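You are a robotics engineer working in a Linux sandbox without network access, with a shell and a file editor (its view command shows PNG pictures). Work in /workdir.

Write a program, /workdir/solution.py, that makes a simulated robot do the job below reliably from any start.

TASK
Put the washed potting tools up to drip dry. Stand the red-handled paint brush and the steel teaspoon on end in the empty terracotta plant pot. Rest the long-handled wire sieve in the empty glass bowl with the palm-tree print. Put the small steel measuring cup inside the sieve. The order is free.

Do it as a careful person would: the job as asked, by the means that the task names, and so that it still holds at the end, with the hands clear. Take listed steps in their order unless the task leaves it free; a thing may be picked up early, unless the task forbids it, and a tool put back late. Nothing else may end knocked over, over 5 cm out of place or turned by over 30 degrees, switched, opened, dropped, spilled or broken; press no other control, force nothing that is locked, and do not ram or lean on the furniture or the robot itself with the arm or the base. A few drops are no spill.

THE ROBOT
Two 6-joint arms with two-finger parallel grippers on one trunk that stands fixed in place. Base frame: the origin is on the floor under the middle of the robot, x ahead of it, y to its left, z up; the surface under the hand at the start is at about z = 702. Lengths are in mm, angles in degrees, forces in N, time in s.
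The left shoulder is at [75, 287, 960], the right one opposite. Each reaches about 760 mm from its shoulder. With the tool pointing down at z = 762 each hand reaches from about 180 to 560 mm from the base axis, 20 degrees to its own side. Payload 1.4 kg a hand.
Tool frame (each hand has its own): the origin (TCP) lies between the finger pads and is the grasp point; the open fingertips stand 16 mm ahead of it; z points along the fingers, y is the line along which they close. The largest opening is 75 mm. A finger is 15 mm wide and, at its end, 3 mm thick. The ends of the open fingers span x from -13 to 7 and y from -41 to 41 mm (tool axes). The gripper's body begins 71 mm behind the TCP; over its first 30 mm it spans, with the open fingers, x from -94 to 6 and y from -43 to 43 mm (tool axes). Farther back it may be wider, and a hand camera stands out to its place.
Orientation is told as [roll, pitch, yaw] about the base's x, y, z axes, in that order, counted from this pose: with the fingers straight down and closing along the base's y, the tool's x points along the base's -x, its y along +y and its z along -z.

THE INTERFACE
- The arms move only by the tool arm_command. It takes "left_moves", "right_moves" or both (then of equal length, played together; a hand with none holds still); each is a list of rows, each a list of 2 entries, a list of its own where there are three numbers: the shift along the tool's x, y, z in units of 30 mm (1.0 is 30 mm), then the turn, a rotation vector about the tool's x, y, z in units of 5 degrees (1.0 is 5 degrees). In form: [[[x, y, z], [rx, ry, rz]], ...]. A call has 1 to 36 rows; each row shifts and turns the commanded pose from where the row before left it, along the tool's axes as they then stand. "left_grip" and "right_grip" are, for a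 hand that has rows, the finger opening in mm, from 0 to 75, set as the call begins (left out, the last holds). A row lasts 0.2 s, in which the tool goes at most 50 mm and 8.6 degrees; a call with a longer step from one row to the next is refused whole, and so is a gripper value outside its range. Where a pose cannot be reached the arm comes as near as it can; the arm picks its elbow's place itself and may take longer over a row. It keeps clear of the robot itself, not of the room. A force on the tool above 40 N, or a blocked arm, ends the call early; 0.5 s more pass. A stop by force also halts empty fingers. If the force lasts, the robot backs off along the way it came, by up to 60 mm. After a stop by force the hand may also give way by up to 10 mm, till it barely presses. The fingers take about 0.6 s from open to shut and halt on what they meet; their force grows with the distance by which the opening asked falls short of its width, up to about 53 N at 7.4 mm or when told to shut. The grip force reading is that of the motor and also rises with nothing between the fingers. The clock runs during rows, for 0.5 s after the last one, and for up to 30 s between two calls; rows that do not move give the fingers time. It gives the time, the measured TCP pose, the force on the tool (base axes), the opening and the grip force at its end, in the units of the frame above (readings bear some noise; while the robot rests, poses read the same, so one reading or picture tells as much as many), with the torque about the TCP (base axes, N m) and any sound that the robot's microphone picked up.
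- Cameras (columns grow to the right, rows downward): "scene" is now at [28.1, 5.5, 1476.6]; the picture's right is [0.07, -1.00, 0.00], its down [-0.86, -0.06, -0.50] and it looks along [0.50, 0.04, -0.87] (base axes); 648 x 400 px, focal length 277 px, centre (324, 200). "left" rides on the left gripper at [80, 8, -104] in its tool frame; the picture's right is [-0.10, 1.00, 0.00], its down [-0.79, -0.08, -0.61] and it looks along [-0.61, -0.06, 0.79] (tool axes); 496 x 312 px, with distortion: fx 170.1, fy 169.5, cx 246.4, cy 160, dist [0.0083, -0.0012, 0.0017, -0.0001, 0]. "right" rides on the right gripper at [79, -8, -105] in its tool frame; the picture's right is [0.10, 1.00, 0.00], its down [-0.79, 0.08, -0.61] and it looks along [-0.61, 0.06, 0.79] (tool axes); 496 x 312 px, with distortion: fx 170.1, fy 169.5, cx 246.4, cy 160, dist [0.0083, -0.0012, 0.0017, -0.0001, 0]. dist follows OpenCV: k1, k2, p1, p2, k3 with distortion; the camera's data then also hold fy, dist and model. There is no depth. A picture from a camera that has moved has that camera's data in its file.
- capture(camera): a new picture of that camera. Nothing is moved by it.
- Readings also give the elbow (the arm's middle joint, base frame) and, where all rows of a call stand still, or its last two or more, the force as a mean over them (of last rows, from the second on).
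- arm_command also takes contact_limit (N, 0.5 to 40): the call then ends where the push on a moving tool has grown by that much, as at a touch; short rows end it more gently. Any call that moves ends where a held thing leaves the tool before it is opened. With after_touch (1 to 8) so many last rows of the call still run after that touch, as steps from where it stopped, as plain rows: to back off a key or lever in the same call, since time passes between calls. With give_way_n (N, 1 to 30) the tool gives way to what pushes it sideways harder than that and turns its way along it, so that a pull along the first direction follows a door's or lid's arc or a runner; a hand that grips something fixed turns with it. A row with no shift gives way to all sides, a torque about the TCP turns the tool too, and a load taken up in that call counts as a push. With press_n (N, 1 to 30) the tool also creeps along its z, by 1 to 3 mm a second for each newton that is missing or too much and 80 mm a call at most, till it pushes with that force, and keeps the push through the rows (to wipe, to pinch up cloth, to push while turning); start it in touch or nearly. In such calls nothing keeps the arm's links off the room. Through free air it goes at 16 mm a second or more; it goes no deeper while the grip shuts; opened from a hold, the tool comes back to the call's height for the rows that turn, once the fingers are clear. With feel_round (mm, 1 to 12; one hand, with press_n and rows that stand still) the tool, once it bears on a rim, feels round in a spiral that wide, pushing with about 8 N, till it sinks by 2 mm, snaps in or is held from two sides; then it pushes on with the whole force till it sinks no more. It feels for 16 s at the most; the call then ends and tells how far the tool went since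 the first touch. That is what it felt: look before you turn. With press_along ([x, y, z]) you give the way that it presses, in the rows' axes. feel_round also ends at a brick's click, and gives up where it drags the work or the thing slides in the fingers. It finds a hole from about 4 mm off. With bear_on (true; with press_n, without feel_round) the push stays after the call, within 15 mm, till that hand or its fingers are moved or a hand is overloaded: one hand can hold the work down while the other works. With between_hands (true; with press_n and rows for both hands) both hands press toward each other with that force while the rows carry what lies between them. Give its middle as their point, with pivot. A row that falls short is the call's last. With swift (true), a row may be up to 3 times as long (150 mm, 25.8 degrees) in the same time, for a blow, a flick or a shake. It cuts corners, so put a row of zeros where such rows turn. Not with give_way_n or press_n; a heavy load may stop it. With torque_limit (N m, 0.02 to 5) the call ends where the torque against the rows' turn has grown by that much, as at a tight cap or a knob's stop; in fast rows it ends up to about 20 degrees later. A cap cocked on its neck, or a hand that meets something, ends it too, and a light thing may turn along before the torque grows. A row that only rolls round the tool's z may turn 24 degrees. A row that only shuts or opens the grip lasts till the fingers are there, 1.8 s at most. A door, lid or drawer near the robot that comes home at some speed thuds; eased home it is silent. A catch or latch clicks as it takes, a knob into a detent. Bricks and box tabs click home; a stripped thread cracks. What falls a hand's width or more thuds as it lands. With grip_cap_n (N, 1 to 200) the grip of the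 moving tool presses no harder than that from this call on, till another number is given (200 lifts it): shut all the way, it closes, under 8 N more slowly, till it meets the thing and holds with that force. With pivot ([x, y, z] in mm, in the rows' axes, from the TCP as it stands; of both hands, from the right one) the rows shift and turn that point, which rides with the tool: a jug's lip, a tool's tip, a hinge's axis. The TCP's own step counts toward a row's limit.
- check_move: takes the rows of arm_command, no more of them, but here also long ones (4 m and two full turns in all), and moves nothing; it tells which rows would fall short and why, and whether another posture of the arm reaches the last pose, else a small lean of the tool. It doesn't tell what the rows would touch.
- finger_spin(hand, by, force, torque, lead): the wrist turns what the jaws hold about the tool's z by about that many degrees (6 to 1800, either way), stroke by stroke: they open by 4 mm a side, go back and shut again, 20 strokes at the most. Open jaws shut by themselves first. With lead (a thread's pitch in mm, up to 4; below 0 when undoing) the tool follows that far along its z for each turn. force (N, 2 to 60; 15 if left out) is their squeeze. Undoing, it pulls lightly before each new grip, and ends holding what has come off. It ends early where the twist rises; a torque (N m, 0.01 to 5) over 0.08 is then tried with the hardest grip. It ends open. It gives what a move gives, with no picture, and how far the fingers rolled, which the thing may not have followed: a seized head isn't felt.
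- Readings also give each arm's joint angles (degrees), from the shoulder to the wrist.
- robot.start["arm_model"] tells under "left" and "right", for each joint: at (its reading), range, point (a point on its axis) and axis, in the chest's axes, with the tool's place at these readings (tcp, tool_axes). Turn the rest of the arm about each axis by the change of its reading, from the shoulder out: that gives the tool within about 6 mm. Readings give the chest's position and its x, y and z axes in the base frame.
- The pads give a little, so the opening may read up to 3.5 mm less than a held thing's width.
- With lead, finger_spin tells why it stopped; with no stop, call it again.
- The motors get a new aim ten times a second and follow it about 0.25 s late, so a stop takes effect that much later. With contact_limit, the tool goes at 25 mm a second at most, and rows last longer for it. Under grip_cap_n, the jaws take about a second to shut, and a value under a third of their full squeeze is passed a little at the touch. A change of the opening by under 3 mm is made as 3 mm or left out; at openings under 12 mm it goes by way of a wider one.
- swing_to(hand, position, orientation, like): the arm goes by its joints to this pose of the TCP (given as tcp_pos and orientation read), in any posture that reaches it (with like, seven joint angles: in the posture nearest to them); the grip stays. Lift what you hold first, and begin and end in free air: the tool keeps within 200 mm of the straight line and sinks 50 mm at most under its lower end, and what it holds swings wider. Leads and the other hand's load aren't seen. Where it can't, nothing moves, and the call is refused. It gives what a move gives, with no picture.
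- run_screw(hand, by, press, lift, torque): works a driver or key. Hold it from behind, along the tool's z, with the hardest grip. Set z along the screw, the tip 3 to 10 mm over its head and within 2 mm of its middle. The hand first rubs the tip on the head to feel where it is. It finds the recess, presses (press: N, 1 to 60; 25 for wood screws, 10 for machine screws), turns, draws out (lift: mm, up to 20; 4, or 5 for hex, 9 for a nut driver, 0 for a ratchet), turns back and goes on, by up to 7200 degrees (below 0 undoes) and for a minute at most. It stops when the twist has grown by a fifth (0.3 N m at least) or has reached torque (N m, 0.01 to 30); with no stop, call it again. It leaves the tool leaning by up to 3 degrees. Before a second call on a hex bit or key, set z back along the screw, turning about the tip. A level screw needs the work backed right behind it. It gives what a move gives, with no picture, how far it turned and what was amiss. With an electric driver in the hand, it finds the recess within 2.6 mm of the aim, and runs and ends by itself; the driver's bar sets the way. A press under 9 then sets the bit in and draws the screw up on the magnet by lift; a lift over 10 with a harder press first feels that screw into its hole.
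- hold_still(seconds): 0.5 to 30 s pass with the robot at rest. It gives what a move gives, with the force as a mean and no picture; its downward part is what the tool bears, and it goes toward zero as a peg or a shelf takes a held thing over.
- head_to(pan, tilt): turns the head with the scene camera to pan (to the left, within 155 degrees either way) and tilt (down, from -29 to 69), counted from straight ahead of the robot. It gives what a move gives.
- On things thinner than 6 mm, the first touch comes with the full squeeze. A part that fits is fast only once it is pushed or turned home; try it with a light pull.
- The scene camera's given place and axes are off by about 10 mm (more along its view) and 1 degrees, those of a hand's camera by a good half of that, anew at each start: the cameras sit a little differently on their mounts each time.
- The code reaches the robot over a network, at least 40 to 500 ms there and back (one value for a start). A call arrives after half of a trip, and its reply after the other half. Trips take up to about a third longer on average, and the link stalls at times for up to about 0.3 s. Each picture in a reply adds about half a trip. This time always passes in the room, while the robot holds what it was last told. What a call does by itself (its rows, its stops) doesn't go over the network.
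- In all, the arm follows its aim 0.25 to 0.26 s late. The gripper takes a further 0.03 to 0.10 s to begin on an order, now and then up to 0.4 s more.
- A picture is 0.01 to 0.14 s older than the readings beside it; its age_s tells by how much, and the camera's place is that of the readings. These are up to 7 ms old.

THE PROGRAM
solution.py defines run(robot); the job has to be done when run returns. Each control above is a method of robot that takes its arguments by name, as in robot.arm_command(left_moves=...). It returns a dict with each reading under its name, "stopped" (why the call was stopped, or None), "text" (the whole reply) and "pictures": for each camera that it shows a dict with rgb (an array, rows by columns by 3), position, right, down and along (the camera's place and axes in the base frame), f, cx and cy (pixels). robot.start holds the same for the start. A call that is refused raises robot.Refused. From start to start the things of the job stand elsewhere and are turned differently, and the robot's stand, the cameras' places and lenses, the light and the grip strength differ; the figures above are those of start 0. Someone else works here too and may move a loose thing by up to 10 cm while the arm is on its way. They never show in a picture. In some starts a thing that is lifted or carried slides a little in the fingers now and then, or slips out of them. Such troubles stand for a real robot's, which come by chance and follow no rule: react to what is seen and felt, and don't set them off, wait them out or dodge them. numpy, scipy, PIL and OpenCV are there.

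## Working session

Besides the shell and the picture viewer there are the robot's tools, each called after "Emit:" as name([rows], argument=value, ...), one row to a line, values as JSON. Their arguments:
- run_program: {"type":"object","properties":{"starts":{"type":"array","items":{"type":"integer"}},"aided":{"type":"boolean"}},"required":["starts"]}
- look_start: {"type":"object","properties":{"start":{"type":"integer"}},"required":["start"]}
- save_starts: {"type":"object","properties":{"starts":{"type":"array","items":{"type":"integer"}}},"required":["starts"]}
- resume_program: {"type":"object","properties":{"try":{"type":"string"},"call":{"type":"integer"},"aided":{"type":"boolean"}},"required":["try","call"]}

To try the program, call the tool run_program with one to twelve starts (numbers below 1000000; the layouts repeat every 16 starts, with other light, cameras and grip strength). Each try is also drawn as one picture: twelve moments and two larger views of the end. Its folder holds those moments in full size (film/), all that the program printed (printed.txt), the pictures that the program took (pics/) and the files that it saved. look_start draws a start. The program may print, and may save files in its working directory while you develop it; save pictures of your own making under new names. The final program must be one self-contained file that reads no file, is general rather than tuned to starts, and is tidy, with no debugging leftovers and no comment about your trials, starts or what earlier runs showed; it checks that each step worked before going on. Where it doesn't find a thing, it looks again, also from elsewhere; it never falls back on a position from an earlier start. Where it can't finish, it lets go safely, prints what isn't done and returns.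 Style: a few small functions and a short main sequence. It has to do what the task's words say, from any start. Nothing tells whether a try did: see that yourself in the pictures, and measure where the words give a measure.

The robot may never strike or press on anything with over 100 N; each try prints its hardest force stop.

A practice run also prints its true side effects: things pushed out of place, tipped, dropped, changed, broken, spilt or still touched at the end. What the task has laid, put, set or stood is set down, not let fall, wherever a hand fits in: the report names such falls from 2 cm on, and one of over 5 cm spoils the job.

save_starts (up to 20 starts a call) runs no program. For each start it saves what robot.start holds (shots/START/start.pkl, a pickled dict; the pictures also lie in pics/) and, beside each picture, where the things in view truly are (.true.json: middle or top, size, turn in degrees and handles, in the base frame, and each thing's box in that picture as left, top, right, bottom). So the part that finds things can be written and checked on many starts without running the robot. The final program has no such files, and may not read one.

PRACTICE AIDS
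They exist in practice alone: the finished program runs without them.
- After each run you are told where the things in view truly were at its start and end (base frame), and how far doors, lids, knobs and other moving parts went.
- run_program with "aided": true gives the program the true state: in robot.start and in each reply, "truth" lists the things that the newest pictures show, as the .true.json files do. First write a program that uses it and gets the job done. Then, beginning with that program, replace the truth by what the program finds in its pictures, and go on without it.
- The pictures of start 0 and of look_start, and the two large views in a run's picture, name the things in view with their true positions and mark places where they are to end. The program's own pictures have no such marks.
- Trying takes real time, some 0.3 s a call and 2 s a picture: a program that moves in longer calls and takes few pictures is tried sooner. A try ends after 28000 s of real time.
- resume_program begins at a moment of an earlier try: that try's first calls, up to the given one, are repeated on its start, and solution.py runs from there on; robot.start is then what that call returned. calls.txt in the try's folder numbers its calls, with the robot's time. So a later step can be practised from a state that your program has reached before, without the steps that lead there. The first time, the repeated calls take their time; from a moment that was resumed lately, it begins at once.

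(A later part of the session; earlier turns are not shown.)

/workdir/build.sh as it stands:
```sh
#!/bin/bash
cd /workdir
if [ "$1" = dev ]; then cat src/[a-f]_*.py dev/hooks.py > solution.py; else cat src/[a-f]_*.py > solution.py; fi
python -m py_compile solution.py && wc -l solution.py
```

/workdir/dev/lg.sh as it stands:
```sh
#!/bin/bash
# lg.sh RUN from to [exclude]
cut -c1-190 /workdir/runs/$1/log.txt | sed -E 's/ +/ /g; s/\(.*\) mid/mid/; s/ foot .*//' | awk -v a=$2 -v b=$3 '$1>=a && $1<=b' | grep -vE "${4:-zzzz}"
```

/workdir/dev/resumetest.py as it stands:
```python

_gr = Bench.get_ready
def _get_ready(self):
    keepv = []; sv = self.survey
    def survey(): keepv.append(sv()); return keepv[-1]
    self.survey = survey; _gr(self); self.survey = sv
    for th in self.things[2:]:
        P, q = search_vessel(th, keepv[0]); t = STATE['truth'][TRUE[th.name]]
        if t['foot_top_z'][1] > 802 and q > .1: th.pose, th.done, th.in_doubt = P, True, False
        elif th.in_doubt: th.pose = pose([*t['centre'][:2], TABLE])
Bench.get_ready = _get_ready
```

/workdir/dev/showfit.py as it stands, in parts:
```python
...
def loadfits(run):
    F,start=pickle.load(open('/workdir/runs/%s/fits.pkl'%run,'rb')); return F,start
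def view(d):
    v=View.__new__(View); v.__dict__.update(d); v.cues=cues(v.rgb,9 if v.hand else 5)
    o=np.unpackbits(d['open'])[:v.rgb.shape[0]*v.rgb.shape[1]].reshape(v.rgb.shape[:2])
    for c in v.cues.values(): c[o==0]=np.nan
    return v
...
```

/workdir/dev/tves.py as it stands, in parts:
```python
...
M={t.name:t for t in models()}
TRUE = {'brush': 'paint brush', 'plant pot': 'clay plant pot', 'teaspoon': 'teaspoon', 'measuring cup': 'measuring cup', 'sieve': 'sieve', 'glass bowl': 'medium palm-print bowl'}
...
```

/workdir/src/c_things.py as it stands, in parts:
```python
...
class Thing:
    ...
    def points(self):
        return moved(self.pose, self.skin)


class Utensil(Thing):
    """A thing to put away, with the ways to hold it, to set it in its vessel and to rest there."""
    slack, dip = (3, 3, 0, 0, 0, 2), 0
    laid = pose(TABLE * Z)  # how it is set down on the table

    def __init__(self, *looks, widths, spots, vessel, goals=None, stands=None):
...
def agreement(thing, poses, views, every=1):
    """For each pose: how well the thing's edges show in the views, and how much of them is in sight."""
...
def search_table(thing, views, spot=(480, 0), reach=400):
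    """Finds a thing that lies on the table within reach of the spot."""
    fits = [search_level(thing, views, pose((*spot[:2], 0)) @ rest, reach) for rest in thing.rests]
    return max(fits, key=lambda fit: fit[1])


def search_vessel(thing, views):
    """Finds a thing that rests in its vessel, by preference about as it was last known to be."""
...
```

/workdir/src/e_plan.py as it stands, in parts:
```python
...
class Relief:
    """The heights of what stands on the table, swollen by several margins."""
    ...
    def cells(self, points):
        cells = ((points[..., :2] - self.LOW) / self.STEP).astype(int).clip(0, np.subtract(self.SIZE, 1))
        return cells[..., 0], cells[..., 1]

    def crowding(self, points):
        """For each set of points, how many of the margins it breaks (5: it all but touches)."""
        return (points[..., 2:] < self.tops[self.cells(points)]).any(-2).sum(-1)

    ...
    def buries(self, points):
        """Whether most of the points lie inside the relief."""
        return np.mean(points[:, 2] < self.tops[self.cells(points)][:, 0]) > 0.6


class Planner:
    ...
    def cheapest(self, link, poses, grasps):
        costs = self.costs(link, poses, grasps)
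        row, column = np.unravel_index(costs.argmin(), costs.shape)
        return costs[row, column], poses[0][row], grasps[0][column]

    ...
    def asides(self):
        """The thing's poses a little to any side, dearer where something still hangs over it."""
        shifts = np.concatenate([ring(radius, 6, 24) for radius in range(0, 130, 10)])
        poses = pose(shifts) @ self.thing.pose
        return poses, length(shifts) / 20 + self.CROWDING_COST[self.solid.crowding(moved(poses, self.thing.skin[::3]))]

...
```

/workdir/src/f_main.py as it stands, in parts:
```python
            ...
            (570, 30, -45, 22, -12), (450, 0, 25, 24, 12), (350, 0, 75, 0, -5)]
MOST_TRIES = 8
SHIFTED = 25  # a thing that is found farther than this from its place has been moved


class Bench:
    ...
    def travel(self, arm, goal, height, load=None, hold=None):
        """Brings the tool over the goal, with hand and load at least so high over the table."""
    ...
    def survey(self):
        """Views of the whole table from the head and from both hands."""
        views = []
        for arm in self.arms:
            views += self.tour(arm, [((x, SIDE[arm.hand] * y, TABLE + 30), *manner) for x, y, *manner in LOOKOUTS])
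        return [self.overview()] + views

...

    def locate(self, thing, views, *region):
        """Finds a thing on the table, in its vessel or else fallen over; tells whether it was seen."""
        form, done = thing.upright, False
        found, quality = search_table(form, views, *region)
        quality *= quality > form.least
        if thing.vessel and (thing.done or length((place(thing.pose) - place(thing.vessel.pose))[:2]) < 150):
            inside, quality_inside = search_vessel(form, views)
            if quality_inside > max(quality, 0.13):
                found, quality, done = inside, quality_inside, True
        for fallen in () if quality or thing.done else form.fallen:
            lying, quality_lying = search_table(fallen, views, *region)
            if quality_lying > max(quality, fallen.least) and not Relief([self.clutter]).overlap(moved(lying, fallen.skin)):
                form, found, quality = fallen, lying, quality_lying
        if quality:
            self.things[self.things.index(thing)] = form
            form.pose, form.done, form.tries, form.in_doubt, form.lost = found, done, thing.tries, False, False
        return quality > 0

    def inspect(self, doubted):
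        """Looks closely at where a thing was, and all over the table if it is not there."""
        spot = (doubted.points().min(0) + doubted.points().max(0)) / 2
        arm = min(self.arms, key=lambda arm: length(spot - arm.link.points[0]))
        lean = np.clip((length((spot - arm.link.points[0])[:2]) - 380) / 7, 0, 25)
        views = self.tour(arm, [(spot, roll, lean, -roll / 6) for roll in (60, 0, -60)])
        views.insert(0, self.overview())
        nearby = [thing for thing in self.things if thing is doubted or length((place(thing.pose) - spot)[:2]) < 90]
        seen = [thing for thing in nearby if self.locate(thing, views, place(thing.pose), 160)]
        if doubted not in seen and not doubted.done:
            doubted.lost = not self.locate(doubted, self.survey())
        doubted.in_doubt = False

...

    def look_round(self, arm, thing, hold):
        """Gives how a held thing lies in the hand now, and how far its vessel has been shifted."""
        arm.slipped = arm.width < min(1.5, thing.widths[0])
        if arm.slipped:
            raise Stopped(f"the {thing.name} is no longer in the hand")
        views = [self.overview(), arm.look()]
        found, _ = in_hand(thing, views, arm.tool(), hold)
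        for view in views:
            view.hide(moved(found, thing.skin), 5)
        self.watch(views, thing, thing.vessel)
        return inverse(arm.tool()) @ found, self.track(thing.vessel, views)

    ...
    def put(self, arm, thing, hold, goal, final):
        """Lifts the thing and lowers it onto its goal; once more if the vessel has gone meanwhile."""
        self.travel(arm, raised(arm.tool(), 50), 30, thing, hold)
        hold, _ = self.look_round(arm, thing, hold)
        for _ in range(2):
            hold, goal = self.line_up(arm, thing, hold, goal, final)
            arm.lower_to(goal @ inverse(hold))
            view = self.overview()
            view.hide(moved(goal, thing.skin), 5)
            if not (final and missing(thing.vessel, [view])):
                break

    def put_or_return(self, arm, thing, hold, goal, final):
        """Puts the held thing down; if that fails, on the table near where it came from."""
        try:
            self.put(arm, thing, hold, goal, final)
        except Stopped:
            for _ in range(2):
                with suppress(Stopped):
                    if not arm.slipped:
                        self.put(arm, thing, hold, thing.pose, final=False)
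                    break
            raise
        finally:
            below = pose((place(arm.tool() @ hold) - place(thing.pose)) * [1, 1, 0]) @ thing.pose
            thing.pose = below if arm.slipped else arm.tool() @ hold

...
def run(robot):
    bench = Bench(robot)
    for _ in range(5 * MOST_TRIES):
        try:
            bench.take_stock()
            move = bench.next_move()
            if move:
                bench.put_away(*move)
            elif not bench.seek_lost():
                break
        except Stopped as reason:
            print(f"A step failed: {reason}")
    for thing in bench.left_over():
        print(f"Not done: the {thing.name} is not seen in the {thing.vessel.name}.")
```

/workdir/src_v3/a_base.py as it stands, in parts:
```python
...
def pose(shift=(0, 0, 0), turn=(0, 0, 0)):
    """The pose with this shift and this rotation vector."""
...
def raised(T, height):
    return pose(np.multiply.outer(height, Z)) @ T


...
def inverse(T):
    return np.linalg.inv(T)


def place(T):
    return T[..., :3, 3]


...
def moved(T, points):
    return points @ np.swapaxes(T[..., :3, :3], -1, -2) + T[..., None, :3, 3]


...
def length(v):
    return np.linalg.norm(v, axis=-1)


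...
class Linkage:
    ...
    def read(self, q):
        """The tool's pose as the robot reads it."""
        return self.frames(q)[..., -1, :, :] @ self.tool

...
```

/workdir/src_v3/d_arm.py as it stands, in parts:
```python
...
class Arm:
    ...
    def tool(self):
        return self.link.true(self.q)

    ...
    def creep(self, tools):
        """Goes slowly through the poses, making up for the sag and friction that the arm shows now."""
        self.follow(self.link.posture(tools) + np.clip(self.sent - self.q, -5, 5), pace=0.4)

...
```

```bash
cd /workdir/dev; cat > tves4.py <<'EOF'
from tves import *
for run in sys.argv[1:]:
    F,start=loadfits(run); out=[]; seen=set()
    for i,f in enumerate(F):
        th=M[f[1]]
        if f[0] in ('table','vessel') and f[2][1]>th.least and (f[0]=='vessel' or not th.vessel or th.pose is None or i<6): th.pose=f[2][0]
        key=max(d['n'] for d in f[3])
        if i>=5 and f[0] in ('table','vessel') and (i+1==len(F) or max(d['n'] for d in F[i+1][3])!=key):
            vs=[view(d) for d in f[3]]
            for u in list(M.values())[2:]:
                t=f[5][TRUE[u.name]]
                if t['centre'][2]<755 and agreement(u.vessel,u.vessel.pose[None],vs)[1][0]>2.2:
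                    out.append('%d/%d %s %.2f'%(key,len(vs),u.name[:2],search_vessel(u,vs)[1]))
    print(run,' | '.join(out),flush=True)
EOF
(python tves4.py 019_start49 019_start50 019_start53 019_start57  > /tmp/a1.txt & python tves4.py 019_start56 019_start54 019_start58   > /tmp/a2.txt; wait); cat /tmp/a1.txt /tmp/a2.txt
```

```text
019_start49 32/13 te 0.08 | 32/13 si 0.04 | 32/13 me 0.03 | 32/13 br 0.06 | 69/4 si 0.04 | 69/4 br 0.05 | 104/4 me 0.10 | 133/13 me 0.04 | 133/13 br 0.06
019_start50 32/13 te 0.07 | 32/13 si 0.04 | 32/13 me 0.04 | 32/13 br 0.05 | 41/4 te 0.10 | 41/4 si 0.05 | 41/4 me 0.04 | 41/4 br 0.07 | 81/4 si 0.05 | 81/4 me 0.04 | 89/4 si 0.05 | 89/4 br 0.07 | 125/4 me 0.03 | 133/4 br 0.08 | 172/4 br 0.08
019_start53 32/13 te 0.08 | 32/13 si 0.03 | 32/13 me 0.02 | 32/13 br 0.02 | 57/4 si 0.04 | 57/4 me 0.04 | 93/4 br 0.07 | 122/13 si 0.03 | 122/13 me 0.03 | 122/13 br 0.03 | 158/4 si 0.03 | 158/4 me 0.05 | 194/4 me 0.04 | 194/4 br 0.05 | 218/4 me 0.05 | 218/4 br 0.03 | 263/4 me 0.04 | 271/4 me 0.09 | 271/4 br 0.04 | 295/4 me 0.08 | 319/4 me 0.08 | 345/4 me 0.08 | 383/4 br 0.07
019_start57 32/13 te 0.10 | 32/13 si 0.03 | 32/13 me 0.03 | 32/13 br 0.05 | 73/4 si 0.03 | 73/4 me 0.05 | 73/4 br 0.06 | 109/4 me 0.08 | 109/4 br 0.06 | 117/4 me 0.04 | 117/4 br 0.08 | 152/4 br 0.10 | 160/4 br 0.07
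019_start56 32/13 te 0.12 | 32/13 si 0.04 | 32/13 me 0.03 | 32/13 br 0.04 | 71/4 te 0.12 | 71/4 si 0.03 | 71/4 br 0.07 | 94/4 te 0.11 | 94/4 si 0.03 | 94/4 br 0.06 | 132/4 te 0.12 | 132/4 si 0.03 | 132/4 br 0.07 | 171/4 si 0.03 | 171/4 br 0.08 | 207/4 si 0.03 | 207/4 me 0.04 | 215/4 si 0.04 | 215/4 br 0.12 | 250/4 me 0.05 | 250/4 br 0.05 | 258/4 br 0.11 | 293/4 br 0.07 | 301/4 br 0.13
019_start54 32/13 te 0.09 | 32/13 si 0.05 | 32/13 me 0.02 | 32/13 br 0.04 | 69/4 te 0.12 | 69/4 si 0.04 | 69/4 me 0.05 | 69/4 br 0.05 | 93/4 te 0.10 | 93/4 si 0.03 | 93/4 me 0.04 | 93/4 br 0.07 | 132/4 si 0.05 | 132/4 br 0.08 | 168/4 me 0.07 | 168/4 br 0.07 | 176/4 me 0.05 | 176/4 br 0.08 | 202/4 br 0.06 | 210/4 me 0.04 | 210/4 br 0.08 | 234/4 br 0.04 | 242/4 me 0.06 | 242/4 br 0.08 | 280/4 br 0.06 | 288/4 br 0.05
019_start58 32/13 te 0.12 | 32/13 si 0.03 | 32/13 me 0.02 | 32/13 br 0.05 | 69/4 te 0.16 | 69/4 si 0.04 | 69/4 me 0.06 | 69/4 br 0.06 | 106/4 si 0.04 | 106/4 br 0.07 | 142/4 si 0.03 | 142/4 me 0.04 | 177/4 me 0.07 | 177/4 br 0.05 | 212/4 br 0.07
```

```bash
cd /workdir; python - <<'EOF'
p='src/c_things.py'; s=open(p).read()
s=s.replace('''        return moved(self.pose, self.skin)


class Utensil''','''        return moved(self.pose, self.skin)

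    def off_vessel(self, T):
        """How far a pose of the thing is to the side of its vessel's middle."""
        return length((place(T) - place(self.vessel.pose))[:2]) if self.vessel else np.inf


class Utensil''')
open(p,'w').write(s)
p='src/e_plan.py'; s=open(p).read()
s=s.replace('''        """Whether most of the points lie inside the relief."""
        return np.mean(points[:, 2] < self.tops[self.cells(points)][:, 0]) > 0.6
''','''        """Whether a good part of the points lies inside the relief."""
        return np.mean(points[:, 2] < self.tops[self.cells(points)][:, 0]) > 0.25
''')
open(p,'w').write(s)
p='src/f_main.py'; s=open(p).read()
old=s[s.index('    def locate('):s.index('    def inspect(')]
new='''    def sighting(self, form, views, *region):
        """The quality (0 if it isn't credible) of a model's best fit on the table, the model and its pose."""
        found, quality = search_table(form, views, *region)
        room = form.off_vessel(found) > INSIDE and not Relief([self.clutter]).buries(moved(found, form.skin))
        return quality * (room and quality > form.least), form, found

    def locate(self, thing, views, *region):
        """Finds a thing on the table, in its vessel or else fallen over; tells whether it was seen."""
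        (quality, form, found), done = self.sighting(thing.upright, views, *region), False
        if thing.done or thing.off_vessel(thing.pose) < 150:
            inside, quality_inside = search_vessel(form, views)
            if quality_inside > max(quality, 0.13):
                quality, found, done = quality_inside, inside, True
        if form.fallen and not (quality or thing.done):
            fits = [self.sighting(fallen, views, *region) for fallen in form.fallen]
            quality, form, found = max(fits, key=lambda fit: fit[0])
        if quality:
            self.things[self.things.index(thing)] = form
            form.pose, form.done, form.tries, form.in_doubt, form.lost = found, done, thing.tries, False, False
        return quality > 0

'''
s=s.replace(old,new)
s=s.replace('''        if doubted not in seen and not doubted.done:
            doubted.lost = not self.locate(doubted, self.survey())
''','''        if doubted not in seen and not doubted.done and not self.locate(doubted, self.survey()):
            doubted.done = doubted.off_vessel(doubted.pose) < INSIDE  # let go in there, and nowhere else now
            doubted.lost = not doubted.done
''')
s=s.replace('''SHIFTED = 25  # a thing that is found farther than this from its place has been moved
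''','''SHIFTED = 25  # a thing that is found farther than this from its place has been moved
INSIDE = 60  # a thing that is nearer than this to its vessel's middle can only be in it
''')
s=s.replace('''        """Lifts the thing and lowers it onto its goal; once more if the vessel has gone meanwhile."""
        self.travel(''','''        """Lifts the thing and lowers it onto its goal; once more if the vessel has gone meanwhile."""
        self.travel(''')
s=s.replace('''        try:
            self.put(arm, thing, hold, goal, final)
        except Stopped:
            for _ in range(2):''','''        try:
            self.draw_out(arm, thing, hold)
            self.put(arm, thing, hold, goal, final)
        except Stopped:
            for _ in range(2):''')
s=s.replace('''    def look_round(''','''    def draw_out(self, arm, thing, hold):
        """If something hangs over the held thing, first brings it out sideways, just off the table."""
        planner = self.planner(thing)
        if planner.solid.crowding(thing.points()) > 3:
            cost, aside, _ = planner.cheapest(arm.link, planner.asides(), (inverse(hold)[None], [0]))
            if cost < planner.NO_WAY:
                arm.creep(np.array([raised(arm.tool(), 6), aside @ inverse(hold)]))
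                thing.pose = raised(aside, -6)

    def look_round(''')
open(p,'w').write(s)
EOF
./build.sh dev; dev/lg.sh 019_start53 276 385 'level|hold change|shift [a-z ]* [0-9]$|lowered| end |nudge' | cut -c1-160 | head -60
```

```text
1213 solution.py
280 622.1 grip 0 -> 19.2 56.9 F [-2.2 -0.7 1.9] w19.2 in tool [39.5 1.6 57.2]
283 624.9 !! arm_command stopped in row 6 (right hand): the held thing left the tool; the commanded pose is now the []
284 626.5 grip 43 -> 42.7 0.0 F [0.6 0.5 0.6] 
295 654.6 table measuring cup q0.41 mid [437.5 -75.1 728. ] yaw -75 tilt 0 TRUE d[0.5 1. 0. ] yaw -75.0 tilt 0
295 654.6 plan measuring cup right cost 4.0 grasp x106 tilt -10 cant 0 cam -1 q [14. 48. 91. 38. 83. 86.] -> [ 21. 64. 44. 48. 109. 112.] [681.1 -15.8 751.1]
296 657.0 grip 43 -> 42.7 0.0 F [ 2.7 -1.9 1.9] 
304 669.6 grip 0 -> 19.4 57.2 F [-3.8 -1. 1. ] w19.4 in tool [56.1 0.5 39.2]
307 672.6 !! arm_command stopped in row 5 (right hand): the held thing left the tool; the commanded pose is now the []
308 674.4 grip 43 -> 43.2 0.1 F [-2.2 0.1 -0.1] 
319 703.0 table measuring cup q0.41 mid [438.2 -84.8 728. ] yaw -76 tilt 0 TRUE d[0.2 0.4 0. ] yaw -76.0 tilt 0
319 703.0 plan measuring cup right cost 4.3 grasp x113 tilt -50 cant 0 cam +1 q [ 8. 53. 87. 46. 44. -103.] -> [ 28. 45. 94. -8. 94. -15.] [658.2 -7.3 743.7]
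320 705.3 grip 43 -> 43.2 0.0 F [ 1.6 -1.2 1. ] 
329 721.5 grip 0 -> 19.4 56.9 F [-2.7 0.2 1.1] w19.4 in tool [-26.9 -1.2 72.1]
332 723.9 !! arm_command stopped in row 5 (right hand): the held thing left the tool; the commanded pose is now the []
333 725.8 grip 43 -> 43.5 0.1 F [ 0.2 -0.5 -0.3] 
345 757.2 table measuring cup q0.42 mid [440.1 -97.4 728. ] yaw -76 tilt 0 TRUE d[0.1 0.7 0. ] yaw -76.0 tilt 0
345 757.2 plan measuring cup right cost 4.3 grasp x107 tilt -30 cant 0 cam -1 q [ 4. 55. 87. 41. 64. 76.] -> [ 14. 66. 42. 49. 85. 109.] [670.1 -14.5 747.1]
346 759.5 grip 43 -> 43.5 0.0 F [ 3.1 -0.9 1.6] 
354 772.3 grip 0 -> 19.2 57.4 F [-3.8 0. 1.5] w19.2 in tool [39.2 1.6 57. ]
357 774.5 . lag 1.4 z 797 F [ 0. -0. -3.] w19.2 in tool [38.5 0.6 58.5]
359 774.5 hand measuring cup q0.49 mid [434.7 -98.2 767.6] yaw -74 tilt 1 TRUE d[-1.3 -0.1 1.6] yaw -75.0 tilt 1
359 774.5 shift sieve 24
360 780.7 . lag 3.0 z 941 F [-5. -2. -0.] w19.2 in tool [ 24.7 -19.7 71.8]
362 780.7 hand measuring cup q0.20 mid [642.3 -55.4 890.3] yaw -105 tilt 27 TRUE d[11.3 3.7 7.3] yaw -104.0 tilt 25
362 780.7 aim True [ -1. -10.5 0.7] r[-6.3 2.8 -2.9] at [660.1 -11.9 744.8] spare 4.2
363 783.6 . lag 1.0 z 887 F [5. 1. 1.] w19.2 in tool [34.4 -7.1 62. ]
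365 783.6 hand measuring cup q0.20 mid [652.1 -50.1 840.5] yaw -107 tilt 22 TRUE d[ 9.1 -3. -3.5] yaw -104.0 tilt 14
365 783.6 aim True [-0.8 0.3 0.1] r[0. 0.2 0. ] at [660.5 -11.2 744.7] spare 5.4
366 786.9 . lag 1.3 z 917 F [-6. 0. 0.] w19.2 in tool [ 27.8 -17.8 67.8]
367 789.4 . lag 2.6 z 827 F [15. 3. -2.] w19.2 in tool [37.2 -3.5 58.9]
368 790.7 . lag 1.7 z 834 F [ 0. 0. -0.] w19.2 in tool [34.7 -5.8 62.1]
369 791.9 . lag 1.0 z 840 F [ 9. 0. -1.] w19.2 in tool [33.6 -4.9 61.9]
370 793.4 . lag 1.1 z 824 F [ 3. -0. -1.] w19.2 in tool [34.2 -4.7 62.1]
372 795.2 grip 43 -> 43.2 0.1 F [-2.1 0.5 -0.1] 
375 804.1 !! missing measuring cup -0.01/1.00
383 824.5 table glass bowl q0.13 mid [667.3 7.4 746.5] yaw 11 tilt 0 TRUE d[8.3 5.5 4.5] yaw -85.0 tilt 0
383 824.5 table sieve q0.09 mid [634.4 30.4 726. ] yaw 161 tilt 21 TRUE d[ 27.4 8.5 -44. ] yaw 161.0 tilt 12
383 824.5 vessel sieve q0.17 mid [610.6 25.8 757.3] yaw 161 tilt 18 TRUE d[ 3.6 3.9 -12.7] yaw 161.0 tilt 12
383 824.5 table measuring cup q0.06 mid [661.4 -52.1 728. ] yaw 173 tilt 0 TRUE d[ 24.4 -8.9 -51. ] yaw -106.0 tilt 18
383 824.5 vessel measuring cup q0.18 mid [642.2 -42.9 777.4] yaw -105 tilt 20 TRUE d[ 5.2 0.3 -1.6] yaw -106.0 tilt 18
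383 824.5 plan brush right cost 7.6 grasp x-35 tilt 20 cant -0 cam +1 q [ 31. 64. 74. 53. 108. -47.] -> [ 24. 53. 106. -67. 161. 4.] [ 611.3 -263.7 823.6]
383 824.5 plan brush right cost 11.8 grasp x-32 tilt 0 cant 0 cam +1 q [ 25. 50. 95. 31. 93. -55.] -> [ 27. 46. 104. 27. 93. -75.] [ 421.6 -207.7 702. ]
384 830.5 grip 53 -> 53.2 0.0 F [ 2. -2. 2.4] 
```

```bash
cd /workdir; sed -i 's/^MOST_TRIES = 8/MOST_TRIES = 12/; s/range(5 \* MOST_TRIES)/range(4 * MOST_TRIES)/' src/f_main.py; sed -i 's/ and q > .1: th.pose/: th.pose/' dev/resumetest.py; ./build.sh dev; cat dev/resumetest.py >> solution.py
```

```text
1213 solution.py
```

Emit:
resume_program(try="019_start53", call=210, aided=true)

```text
start 53: the program ran to its end; ended at 913 s after 192 calls; force stops 0; side effects: none; picture: runs/020_start53/film.png
truly, at the start (base frame, mm): paint brush middle [433.0, -215.0, 710.0], turned -103.0 degrees; clay plant pot middle [646.0, -289.0, 759.0], turned -172.0 degrees; teaspoon middle [519.0, -17.0, 709.0], turned 103.0 degrees; sieve middle [504.0, 245.0, 748.0], turned -5.0 degrees; medium palm-print bowl middle [670.0, 0.0, 742.0], turned -90.0 degrees; measuring cup middle [389.0, 17.0, 728.0], turned -86.0 degrees; flour scoop middle [420.0, -500.0, 723.0], turned -90.0 degrees; wooden spoon middle [520.0, -500.0, 710.0], turned -90.0 degrees; small nursery pot middle [430.0, -730.0, 744.0], turned -90.0 degrees
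truly, at the end (base frame, mm): paint brush middle [642.0, -329.0, 807.0], turned 83.0 degrees; clay plant pot middle [650.0, -290.0, 759.0], turned -174.0 degrees; teaspoon middle [682.0, -307.0, 777.0], turned 103.0 degrees; sieve middle [614.0, 25.0, 774.0], turned 156.0 degrees; medium palm-print bowl middle [670.0, 0.0, 742.0], turned -90.0 degrees; measuring cup middle [626.0, -22.0, 773.0], turned -153.0 degrees; flour scoop middle [420.0, -500.0, 723.0], turned -90.0 degrees; wooden spoon middle [520.0, -500.0, 710.0], turned -90.0 degrees; small nursery pot middle [430.0, -730.0, 744.0], turned -90.0 degrees
truly, parts that move: left table drawer slides from 0 (shut) to 300 (open) mm: 0 at the start, 0 to 0 on the way, 0 at the end; right table drawer slides from 0 (shut) to 300 (open) mm: 0 at the start, 0 to 0 on the way, 0 at the end; kitchen scale tare button slides from 0 (shut) to 2 (open) mm: -0 at the start, -0 to -0 on the way, -0 at the end
A step failed: stopped in row 5 (right hand): the held thing left the tool; the commanded pose is now the measured one
A step failed: stopped in row 5 (right hand): the held thing left the tool; the commanded pose is now the measured one
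A step failed: stopped in row 5 (right hand): the held thing left the tool; the commanded pose is now the measured one
```

```bash
cd /workdir; ls runs | tail -3; dev/lg.sh 020_start53 32 195 'level|hold change|shift [a-z ]* [0-9]$|lowered|nudge' | cut -c1-160 | head -110
```

```text
019_start58
019_start60
020_start53
 34 588.0 . lag 0.7 z 894 F [-11. -1. -2.] 
 39 596.5 table plant pot q0.26 mid [ 635.2 -287.3 763.9] yaw 3 tilt 0 TRUE d[ 1.1 -5.4 4.9] yaw -172.0 tilt 0
 39 596.5 table teaspoon q0.14 mid [ 612.4 -451.6 709. ] yaw 94 tilt 0 TRUE d[ -47.6 -148.6 -67. ] yaw 105.0 tilt 96
 39 596.5 vessel teaspoon q0.17 mid [ 607.6 -300.9 788.3] yaw 13 tilt 78 TRUE d[-52.4 2.1 12.3] yaw 105.0 tilt 96
 39 596.5 plan measuring cup right cost 2.9 grasp x113 tilt -40 cant 0 cam +1 q [ 29. 56. 76. 35. 55. -76.] -> [29. 54. 65. 28. 94. -1.] [647.9 1.7 738.2]
 40 599.2 grip 43 -> 42.7 0.1 F [ 2.5 -1.6 0.8] 
 49 615.2 grip 0 -> 19.4 56.3 F [ 0.6 -0.3 1.9] w19.4 in tool [-37.3 1.8 66.8]
 52 618.0 . lag 1.0 z 756 F [ 5. 2. -1.] w19.4 in tool [-36.5 0.8 68.1]
 53 620.5 . lag 1.6 z 847 F [ 6. 3. -3.] w19.4 in tool [-38.3 2.4 69.6]
 55 620.5 hand measuring cup q0.34 mid [394.1 78.7 822.6] yaw -72 tilt 3 TRUE d[-2. -3.4 3.6] yaw -73.0 tilt 2
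 56 629.3 . lag 3.3 z 932 F [-9. -6. -2.] w19.4 in tool [-26.9 8.1 68.6]
 58 629.3 hand measuring cup q0.12 mid [607.6 -15.6 885.3] yaw -151 tilt 15 TRUE d[ 3.5 0.3 -0.7] yaw -154.0 tilt 14
 58 629.3 aim True [ 0.3 -3. -0.1] r[-2.4 0.4 1. ] at [646.2 4.2 738.2] spare 41.3
 59 632.8 . lag 2.2 z 845 F [11. 7. -1.] w19.4 in tool [-36.1 7.3 65.4]
 60 634.0 . lag 2.7 z 838 F [ 7. 4. -0.] w19.4 in tool [-33.5 5.6 66.1]
 61 635.2 . lag 2.2 z 833 F [ 4. 3. -0.] w19.4 in tool [-34.2 5.7 65.9]
 62 636.4 . lag 2.0 z 825 F [-1. -0. 2.] w19.4 in tool [-35.9 5.8 65.2]
 63 637.7 . lag 1.8 z 812 F [-8. -5. 1.] w19.4 in tool [-35.8 5.1 64.8]
 65 639.5 grip 43 -> 42.4 0.1 F [-6.4 -2.3 0.2] 
 68 648.6 !! missing teaspoon 0.11/1.00
 68 648.6 !! missing measuring cup 0.05/1.00
 76 669.4 table glass bowl q0.14 mid [659.1 3.1 746.5] yaw -1 tilt 0 TRUE d[ 1.1 -3.9 4.5] yaw -90.0 tilt 0
 76 669.4 table sieve q0.14 mid [626.6 38.1 734.7] yaw 155 tilt 12 TRUE d[ 24.6 6.1 -39.3] yaw 156.0 tilt 0
 76 669.4 vessel sieve q0.24 mid [606.6 31.6 763.8] yaw 156 tilt 8 TRUE d[ 4.6 -0.4 -10.2] yaw 156.0 tilt 0
 76 669.4 table measuring cup q0.07 mid [ 798.1 -169.4 728. ] yaw -5 tilt 0 TRUE d[ 184.1 -154.4 -45. ] yaw -153.0 tilt 10
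 76 669.4 vessel measuring cup q0.20 mid [614.8 -17.8 774.7] yaw -152 tilt 9 TRUE d[ 0.8 -2.8 1.7] yaw -153.0 tilt 10
 84 690.6 table plant pot q0.25 mid [ 635. -287.5 763.9] yaw -4 tilt 0 TRUE d[ 1. -5.6 4.9] yaw -172.0 tilt 0
 84 690.6 table teaspoon q0.14 mid [ 612.5 -447.2 709. ] yaw 94 tilt 0 TRUE d[ -47.5 -144.2 -67. ] yaw 105.0 tilt 96
 84 690.6 vessel teaspoon q0.18 mid [ 600.5 -292.3 789.7] yaw -21 tilt 86 TRUE d[-59.5 10.7 13.7] yaw 105.0 tilt 96
 84 690.6 plan brush right cost 1.1 grasp x-33 tilt 10 cant -0 cam +1 q [ 29. 56. 85. 41. 101. -51.] -> [ -3. 51. 78. -5. 54. -27.] [ 672.4 -255. 818.3]
 85 694.5 grip 53 -> 53.5 0.0 F [ 2.3 -2.7 2. ] 
 93 708.8 grip 0 -> 23.0 56.7 F [-0.1 0.3 1.2] w23.0 in tool [30.4 1.5 14.9]
 96 711.9 !! arm_command stopped in row 5 (right hand): the held thing left the tool; the commanded pose is now the []
 97 713.7 grip 53 -> 52.7 0.0 F [1.8 0.3 0. ] 
108 742.2 table brush q0.53 mid [ 416.6 -202.1 710.5] yaw -103 tilt 0 TRUE d[ 0.5 -0.1 0.5] yaw -103.0 tilt 0
108 742.2 plan brush right cost 2.1 grasp x-33 tilt 10 cant -0 cam +1 q [ 30. 56. 86. 41. 101. -50.] -> [ -3. 51. 78. -5. 54. -27.] [ 672.4 -255. 818.3]
109 745.0 grip 53 -> 52.7 0.0 F [ 2. -2.3 1.2] 
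117 759.1 grip 0 -> 23.0 57.2 F [-2.5 -1.4 2.2] w23.0 in tool [30.5 0.6 14.6]
120 761.6 !! arm_command stopped in row 5 (right hand): the held thing left the tool; the commanded pose is now the []
121 763.4 grip 53 -> 52.9 0.0 F [-0.9 -0.5 -1. ] 
132 791.9 table brush q0.53 mid [ 415.8 -200.1 710.5] yaw -103 tilt 0 TRUE d[-0.3 -0.1 0.5] yaw -104.0 tilt 0
132 791.9 plan brush right cost 2.1 grasp x-37 tilt 30 cant -0 cam +1 q [ 35. 73. 59. 67. 114. -40.] -> [ -1. 54. 57. 43. 53. -72.] [ 631.6 -246. 819.9]
133 794.7 grip 53 -> 52.9 0.1 F [ 2.6 -2.1 0.9] 
141 809.0 grip 0 -> 25.1 56.8 F [2.3 3. 1.2] w25.1 in tool [24.9 0.1 26.2]
144 811.9 !! arm_command stopped in row 5 (right hand): the held thing left the tool; the commanded pose is now the []
145 813.8 grip 53 -> 53.2 0.0 F [-0.1 0.5 0. ] 
151 833.7 . lag 0.7 z 894 F [-10. -4. -2.] 
156 842.2 table brush q0.53 mid [ 415.2 -193.5 710.5] yaw -104 tilt 0 TRUE d[0.2 0.5 0.5] yaw -105.0 tilt 0
156 842.2 plan brush right cost 2.2 grasp x-31 tilt -10 cant 0 cam +1 q [ 24. 46. 103. 22. 86. -54.] -> [-13. 63. 87. -65. 40. 16.] [ 673.8 -292.6 822.6]
157 844.9 grip 53 -> 53.2 0.1 F [ 2. -0.1 0.8] 
165 858.7 grip 0 -> 22.1 56.9 F [-3.2 -1. 1.9] w22.1 in tool [30.6 0.2 3.6]
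168 861.1 . lag 1.3 z 760 F [ 1. 0. -5.] w22.1 in tool [31.7 0.6 4. ]
170 861.1 hand brush q0.56 mid [ 409.5 -194.8 748.5] yaw -103 tilt 1 TRUE d[ 0.4 0.2 -2.5] yaw -103.0 tilt 1
172 873.4 . lag 1.4 z 1071 F [-4. 1. -0.] w21.9 in tool [35.2 8.1 5.6]
174 873.4 hand brush q0.41 mid [ 663.5 -295.6 1040.2] yaw 159 tilt 81 TRUE d[ 4.4 -4.6 0.2] yaw 155.0 tilt 83
174 873.4 aim True [ 0.3 -2.4 -2.1] r[ 0. -0. 0.] at [ 673.7 -289.4 822.6] spare 22.3
175 876.5 . lag 1.2 z 985 F [ 2. -0. 3.] w21.9 in tool [33.6 7.1 5.7]
176 879.7 . lag 1.5 z 875 F [-5. 0. 3.] w21.9 in tool [34.8 5.1 5. ]
177 880.8 . lag 1.6 z 874 F [-7. 2. 4.] w21.9 in tool [34.5 5.8 5.8]
178 882.0 . lag 2.8 z 861 F [-5. 2. 4.] w21.9 in tool [34.4 7.3 6.8]
179 883.3 . lag 3.5 z 860 F [-10. 4. 7.] w21.9 in tool [34.8 8.2 7.6]
181 885.2 grip 53 -> 52.9 0.0 F [-4.4 2.3 3.1] 
184 894.2 !! missing teaspoon 0.11/1.00
184 894.2 !! missing brush 0.01/1.00
185 900.4 . lag 0.7 z 895 F [-9. -1. -1.] 
187 904.1 . lag 0.6 z 896 F [-11. -2. -2.] 
189 907.8 . lag 1.0 z 886 F [ 9. 0. -1.] 
192 912.6 table plant pot q0.26 mid [ 638.7 -288.1 763.9] yaw -5 tilt 0 TRUE d[ 0.7 -5.2 4.9] yaw -174.0 tilt 0
192 912.6 table teaspoon q0.12 mid [ 719. -374.7 709. ] yaw 143 tilt 0 TRUE d[ 49. -74.7 -68. ] yaw 103.0 tilt 85
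192 912.6 vessel teaspoon q0.18 mid [ 608.2 -275.4 786.9] yaw 7 tilt 72 TRUE d[-61.8 24.5 9.9] yaw 103.0 tilt 85
192 912.6 table brush q0.08 mid [ 801.4 -321.2 710.5] yaw 162 tilt 0 TRUE d[171.3 0.7 -96.5] yaw 83.0 tilt 121
192 912.6 vessel brush q0.20 mid [ 635.3 -327.9 810.7] yaw 75 tilt 116 TRUE d[ 5.3 -5.9 3.7] yaw 83.0 tilt 121
192 912.6 end brush [642.0, -329.0, 807.0] tilt 121 [707.0, 906.0]
192 912.6 end plant pot [650.0, -290.0, 759.0] tilt 0 [702.0, 817.0]
192 912.6 end teaspoon [682.0, -307.0, 777.0] tilt 85 [706.0, 848.0]
192 912.6 end measuring cup [626.0, -22.0, 773.0] tilt 10 [731.0, 815.0]
192 912.6 end sieve [614.0, 25.0, 774.0] tilt 0 [726.0, 822.0]
192 912.6 end glass bowl [670.0, 0.0, 742.0] tilt 0 [702.0, 783.0]
192 912.6 cpu 51
```

```bash
cd /workdir && ./build.sh dev && wc -l solution.py src/*.py && cat build.sh && cat dev/summ.sh && ls
```

```text
1213 solution.py
  1213 solution.py
   154 src/a_base.py
   152 src/b_cam.py
   239 src/c_things.py
   115 src/d_arm.py
   138 src/e_plan.py
   302 src/f_main.py
  2313 total
#!/bin/bash
cd /workdir
if [ "$1" = dev ]; then cat src/[a-f]_*.py dev/hooks.py > solution.py; else cat src/[a-f]_*.py > solution.py; fi
python -m py_compile solution.py && wc -l solution.py
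#!/bin/bash
# one compact block per run
for d in /workdir/runs/$1*; do echo "== $(basename $d) $(tail -1 $d/log.txt)"; grep -E '!!' $d/log.txt | cut -c1-170 | head -${2:-8}
python - $d <<'PY'
import sys,re
L=open(sys.argv[1]+'/log.txt').read().split('\n'); o=[]
for l in L:
    m=re.search(r'^ *(\d+) .* vessel (\w+).*? q([-\d.]+) ',l)
    if m and int(m[1])>33: o.append('%s:%s%s'%(m[1],m[2][:2],m[3][1:]))
print('  vessel',' '.join(o))
print('  end',' '.join(re.sub(r'.* end (\w\w).*tilt (\S+) .*',r'\1 \2',l) for l in L if ' end ' in l and 'pot' not in l and 'bowl' not in l), '| lowered max', max([max(abs(float(x)) for x in re.search(r'lowered \[(.*?)\]',l)[1].split()) for l in L if 'lowered' in l]+[0]), '| F max', max([max(abs(float(x)) for x in re.search(r' F \[(.*?)\]',l)[1].split()) for l in L if ' F [' in l]+[0]))
PY
done
__pycache__
build.sh
dev
pics
runs
shots
show_truth.py
solution.py
src
src_v1
src_v2
src_v3
start0
```

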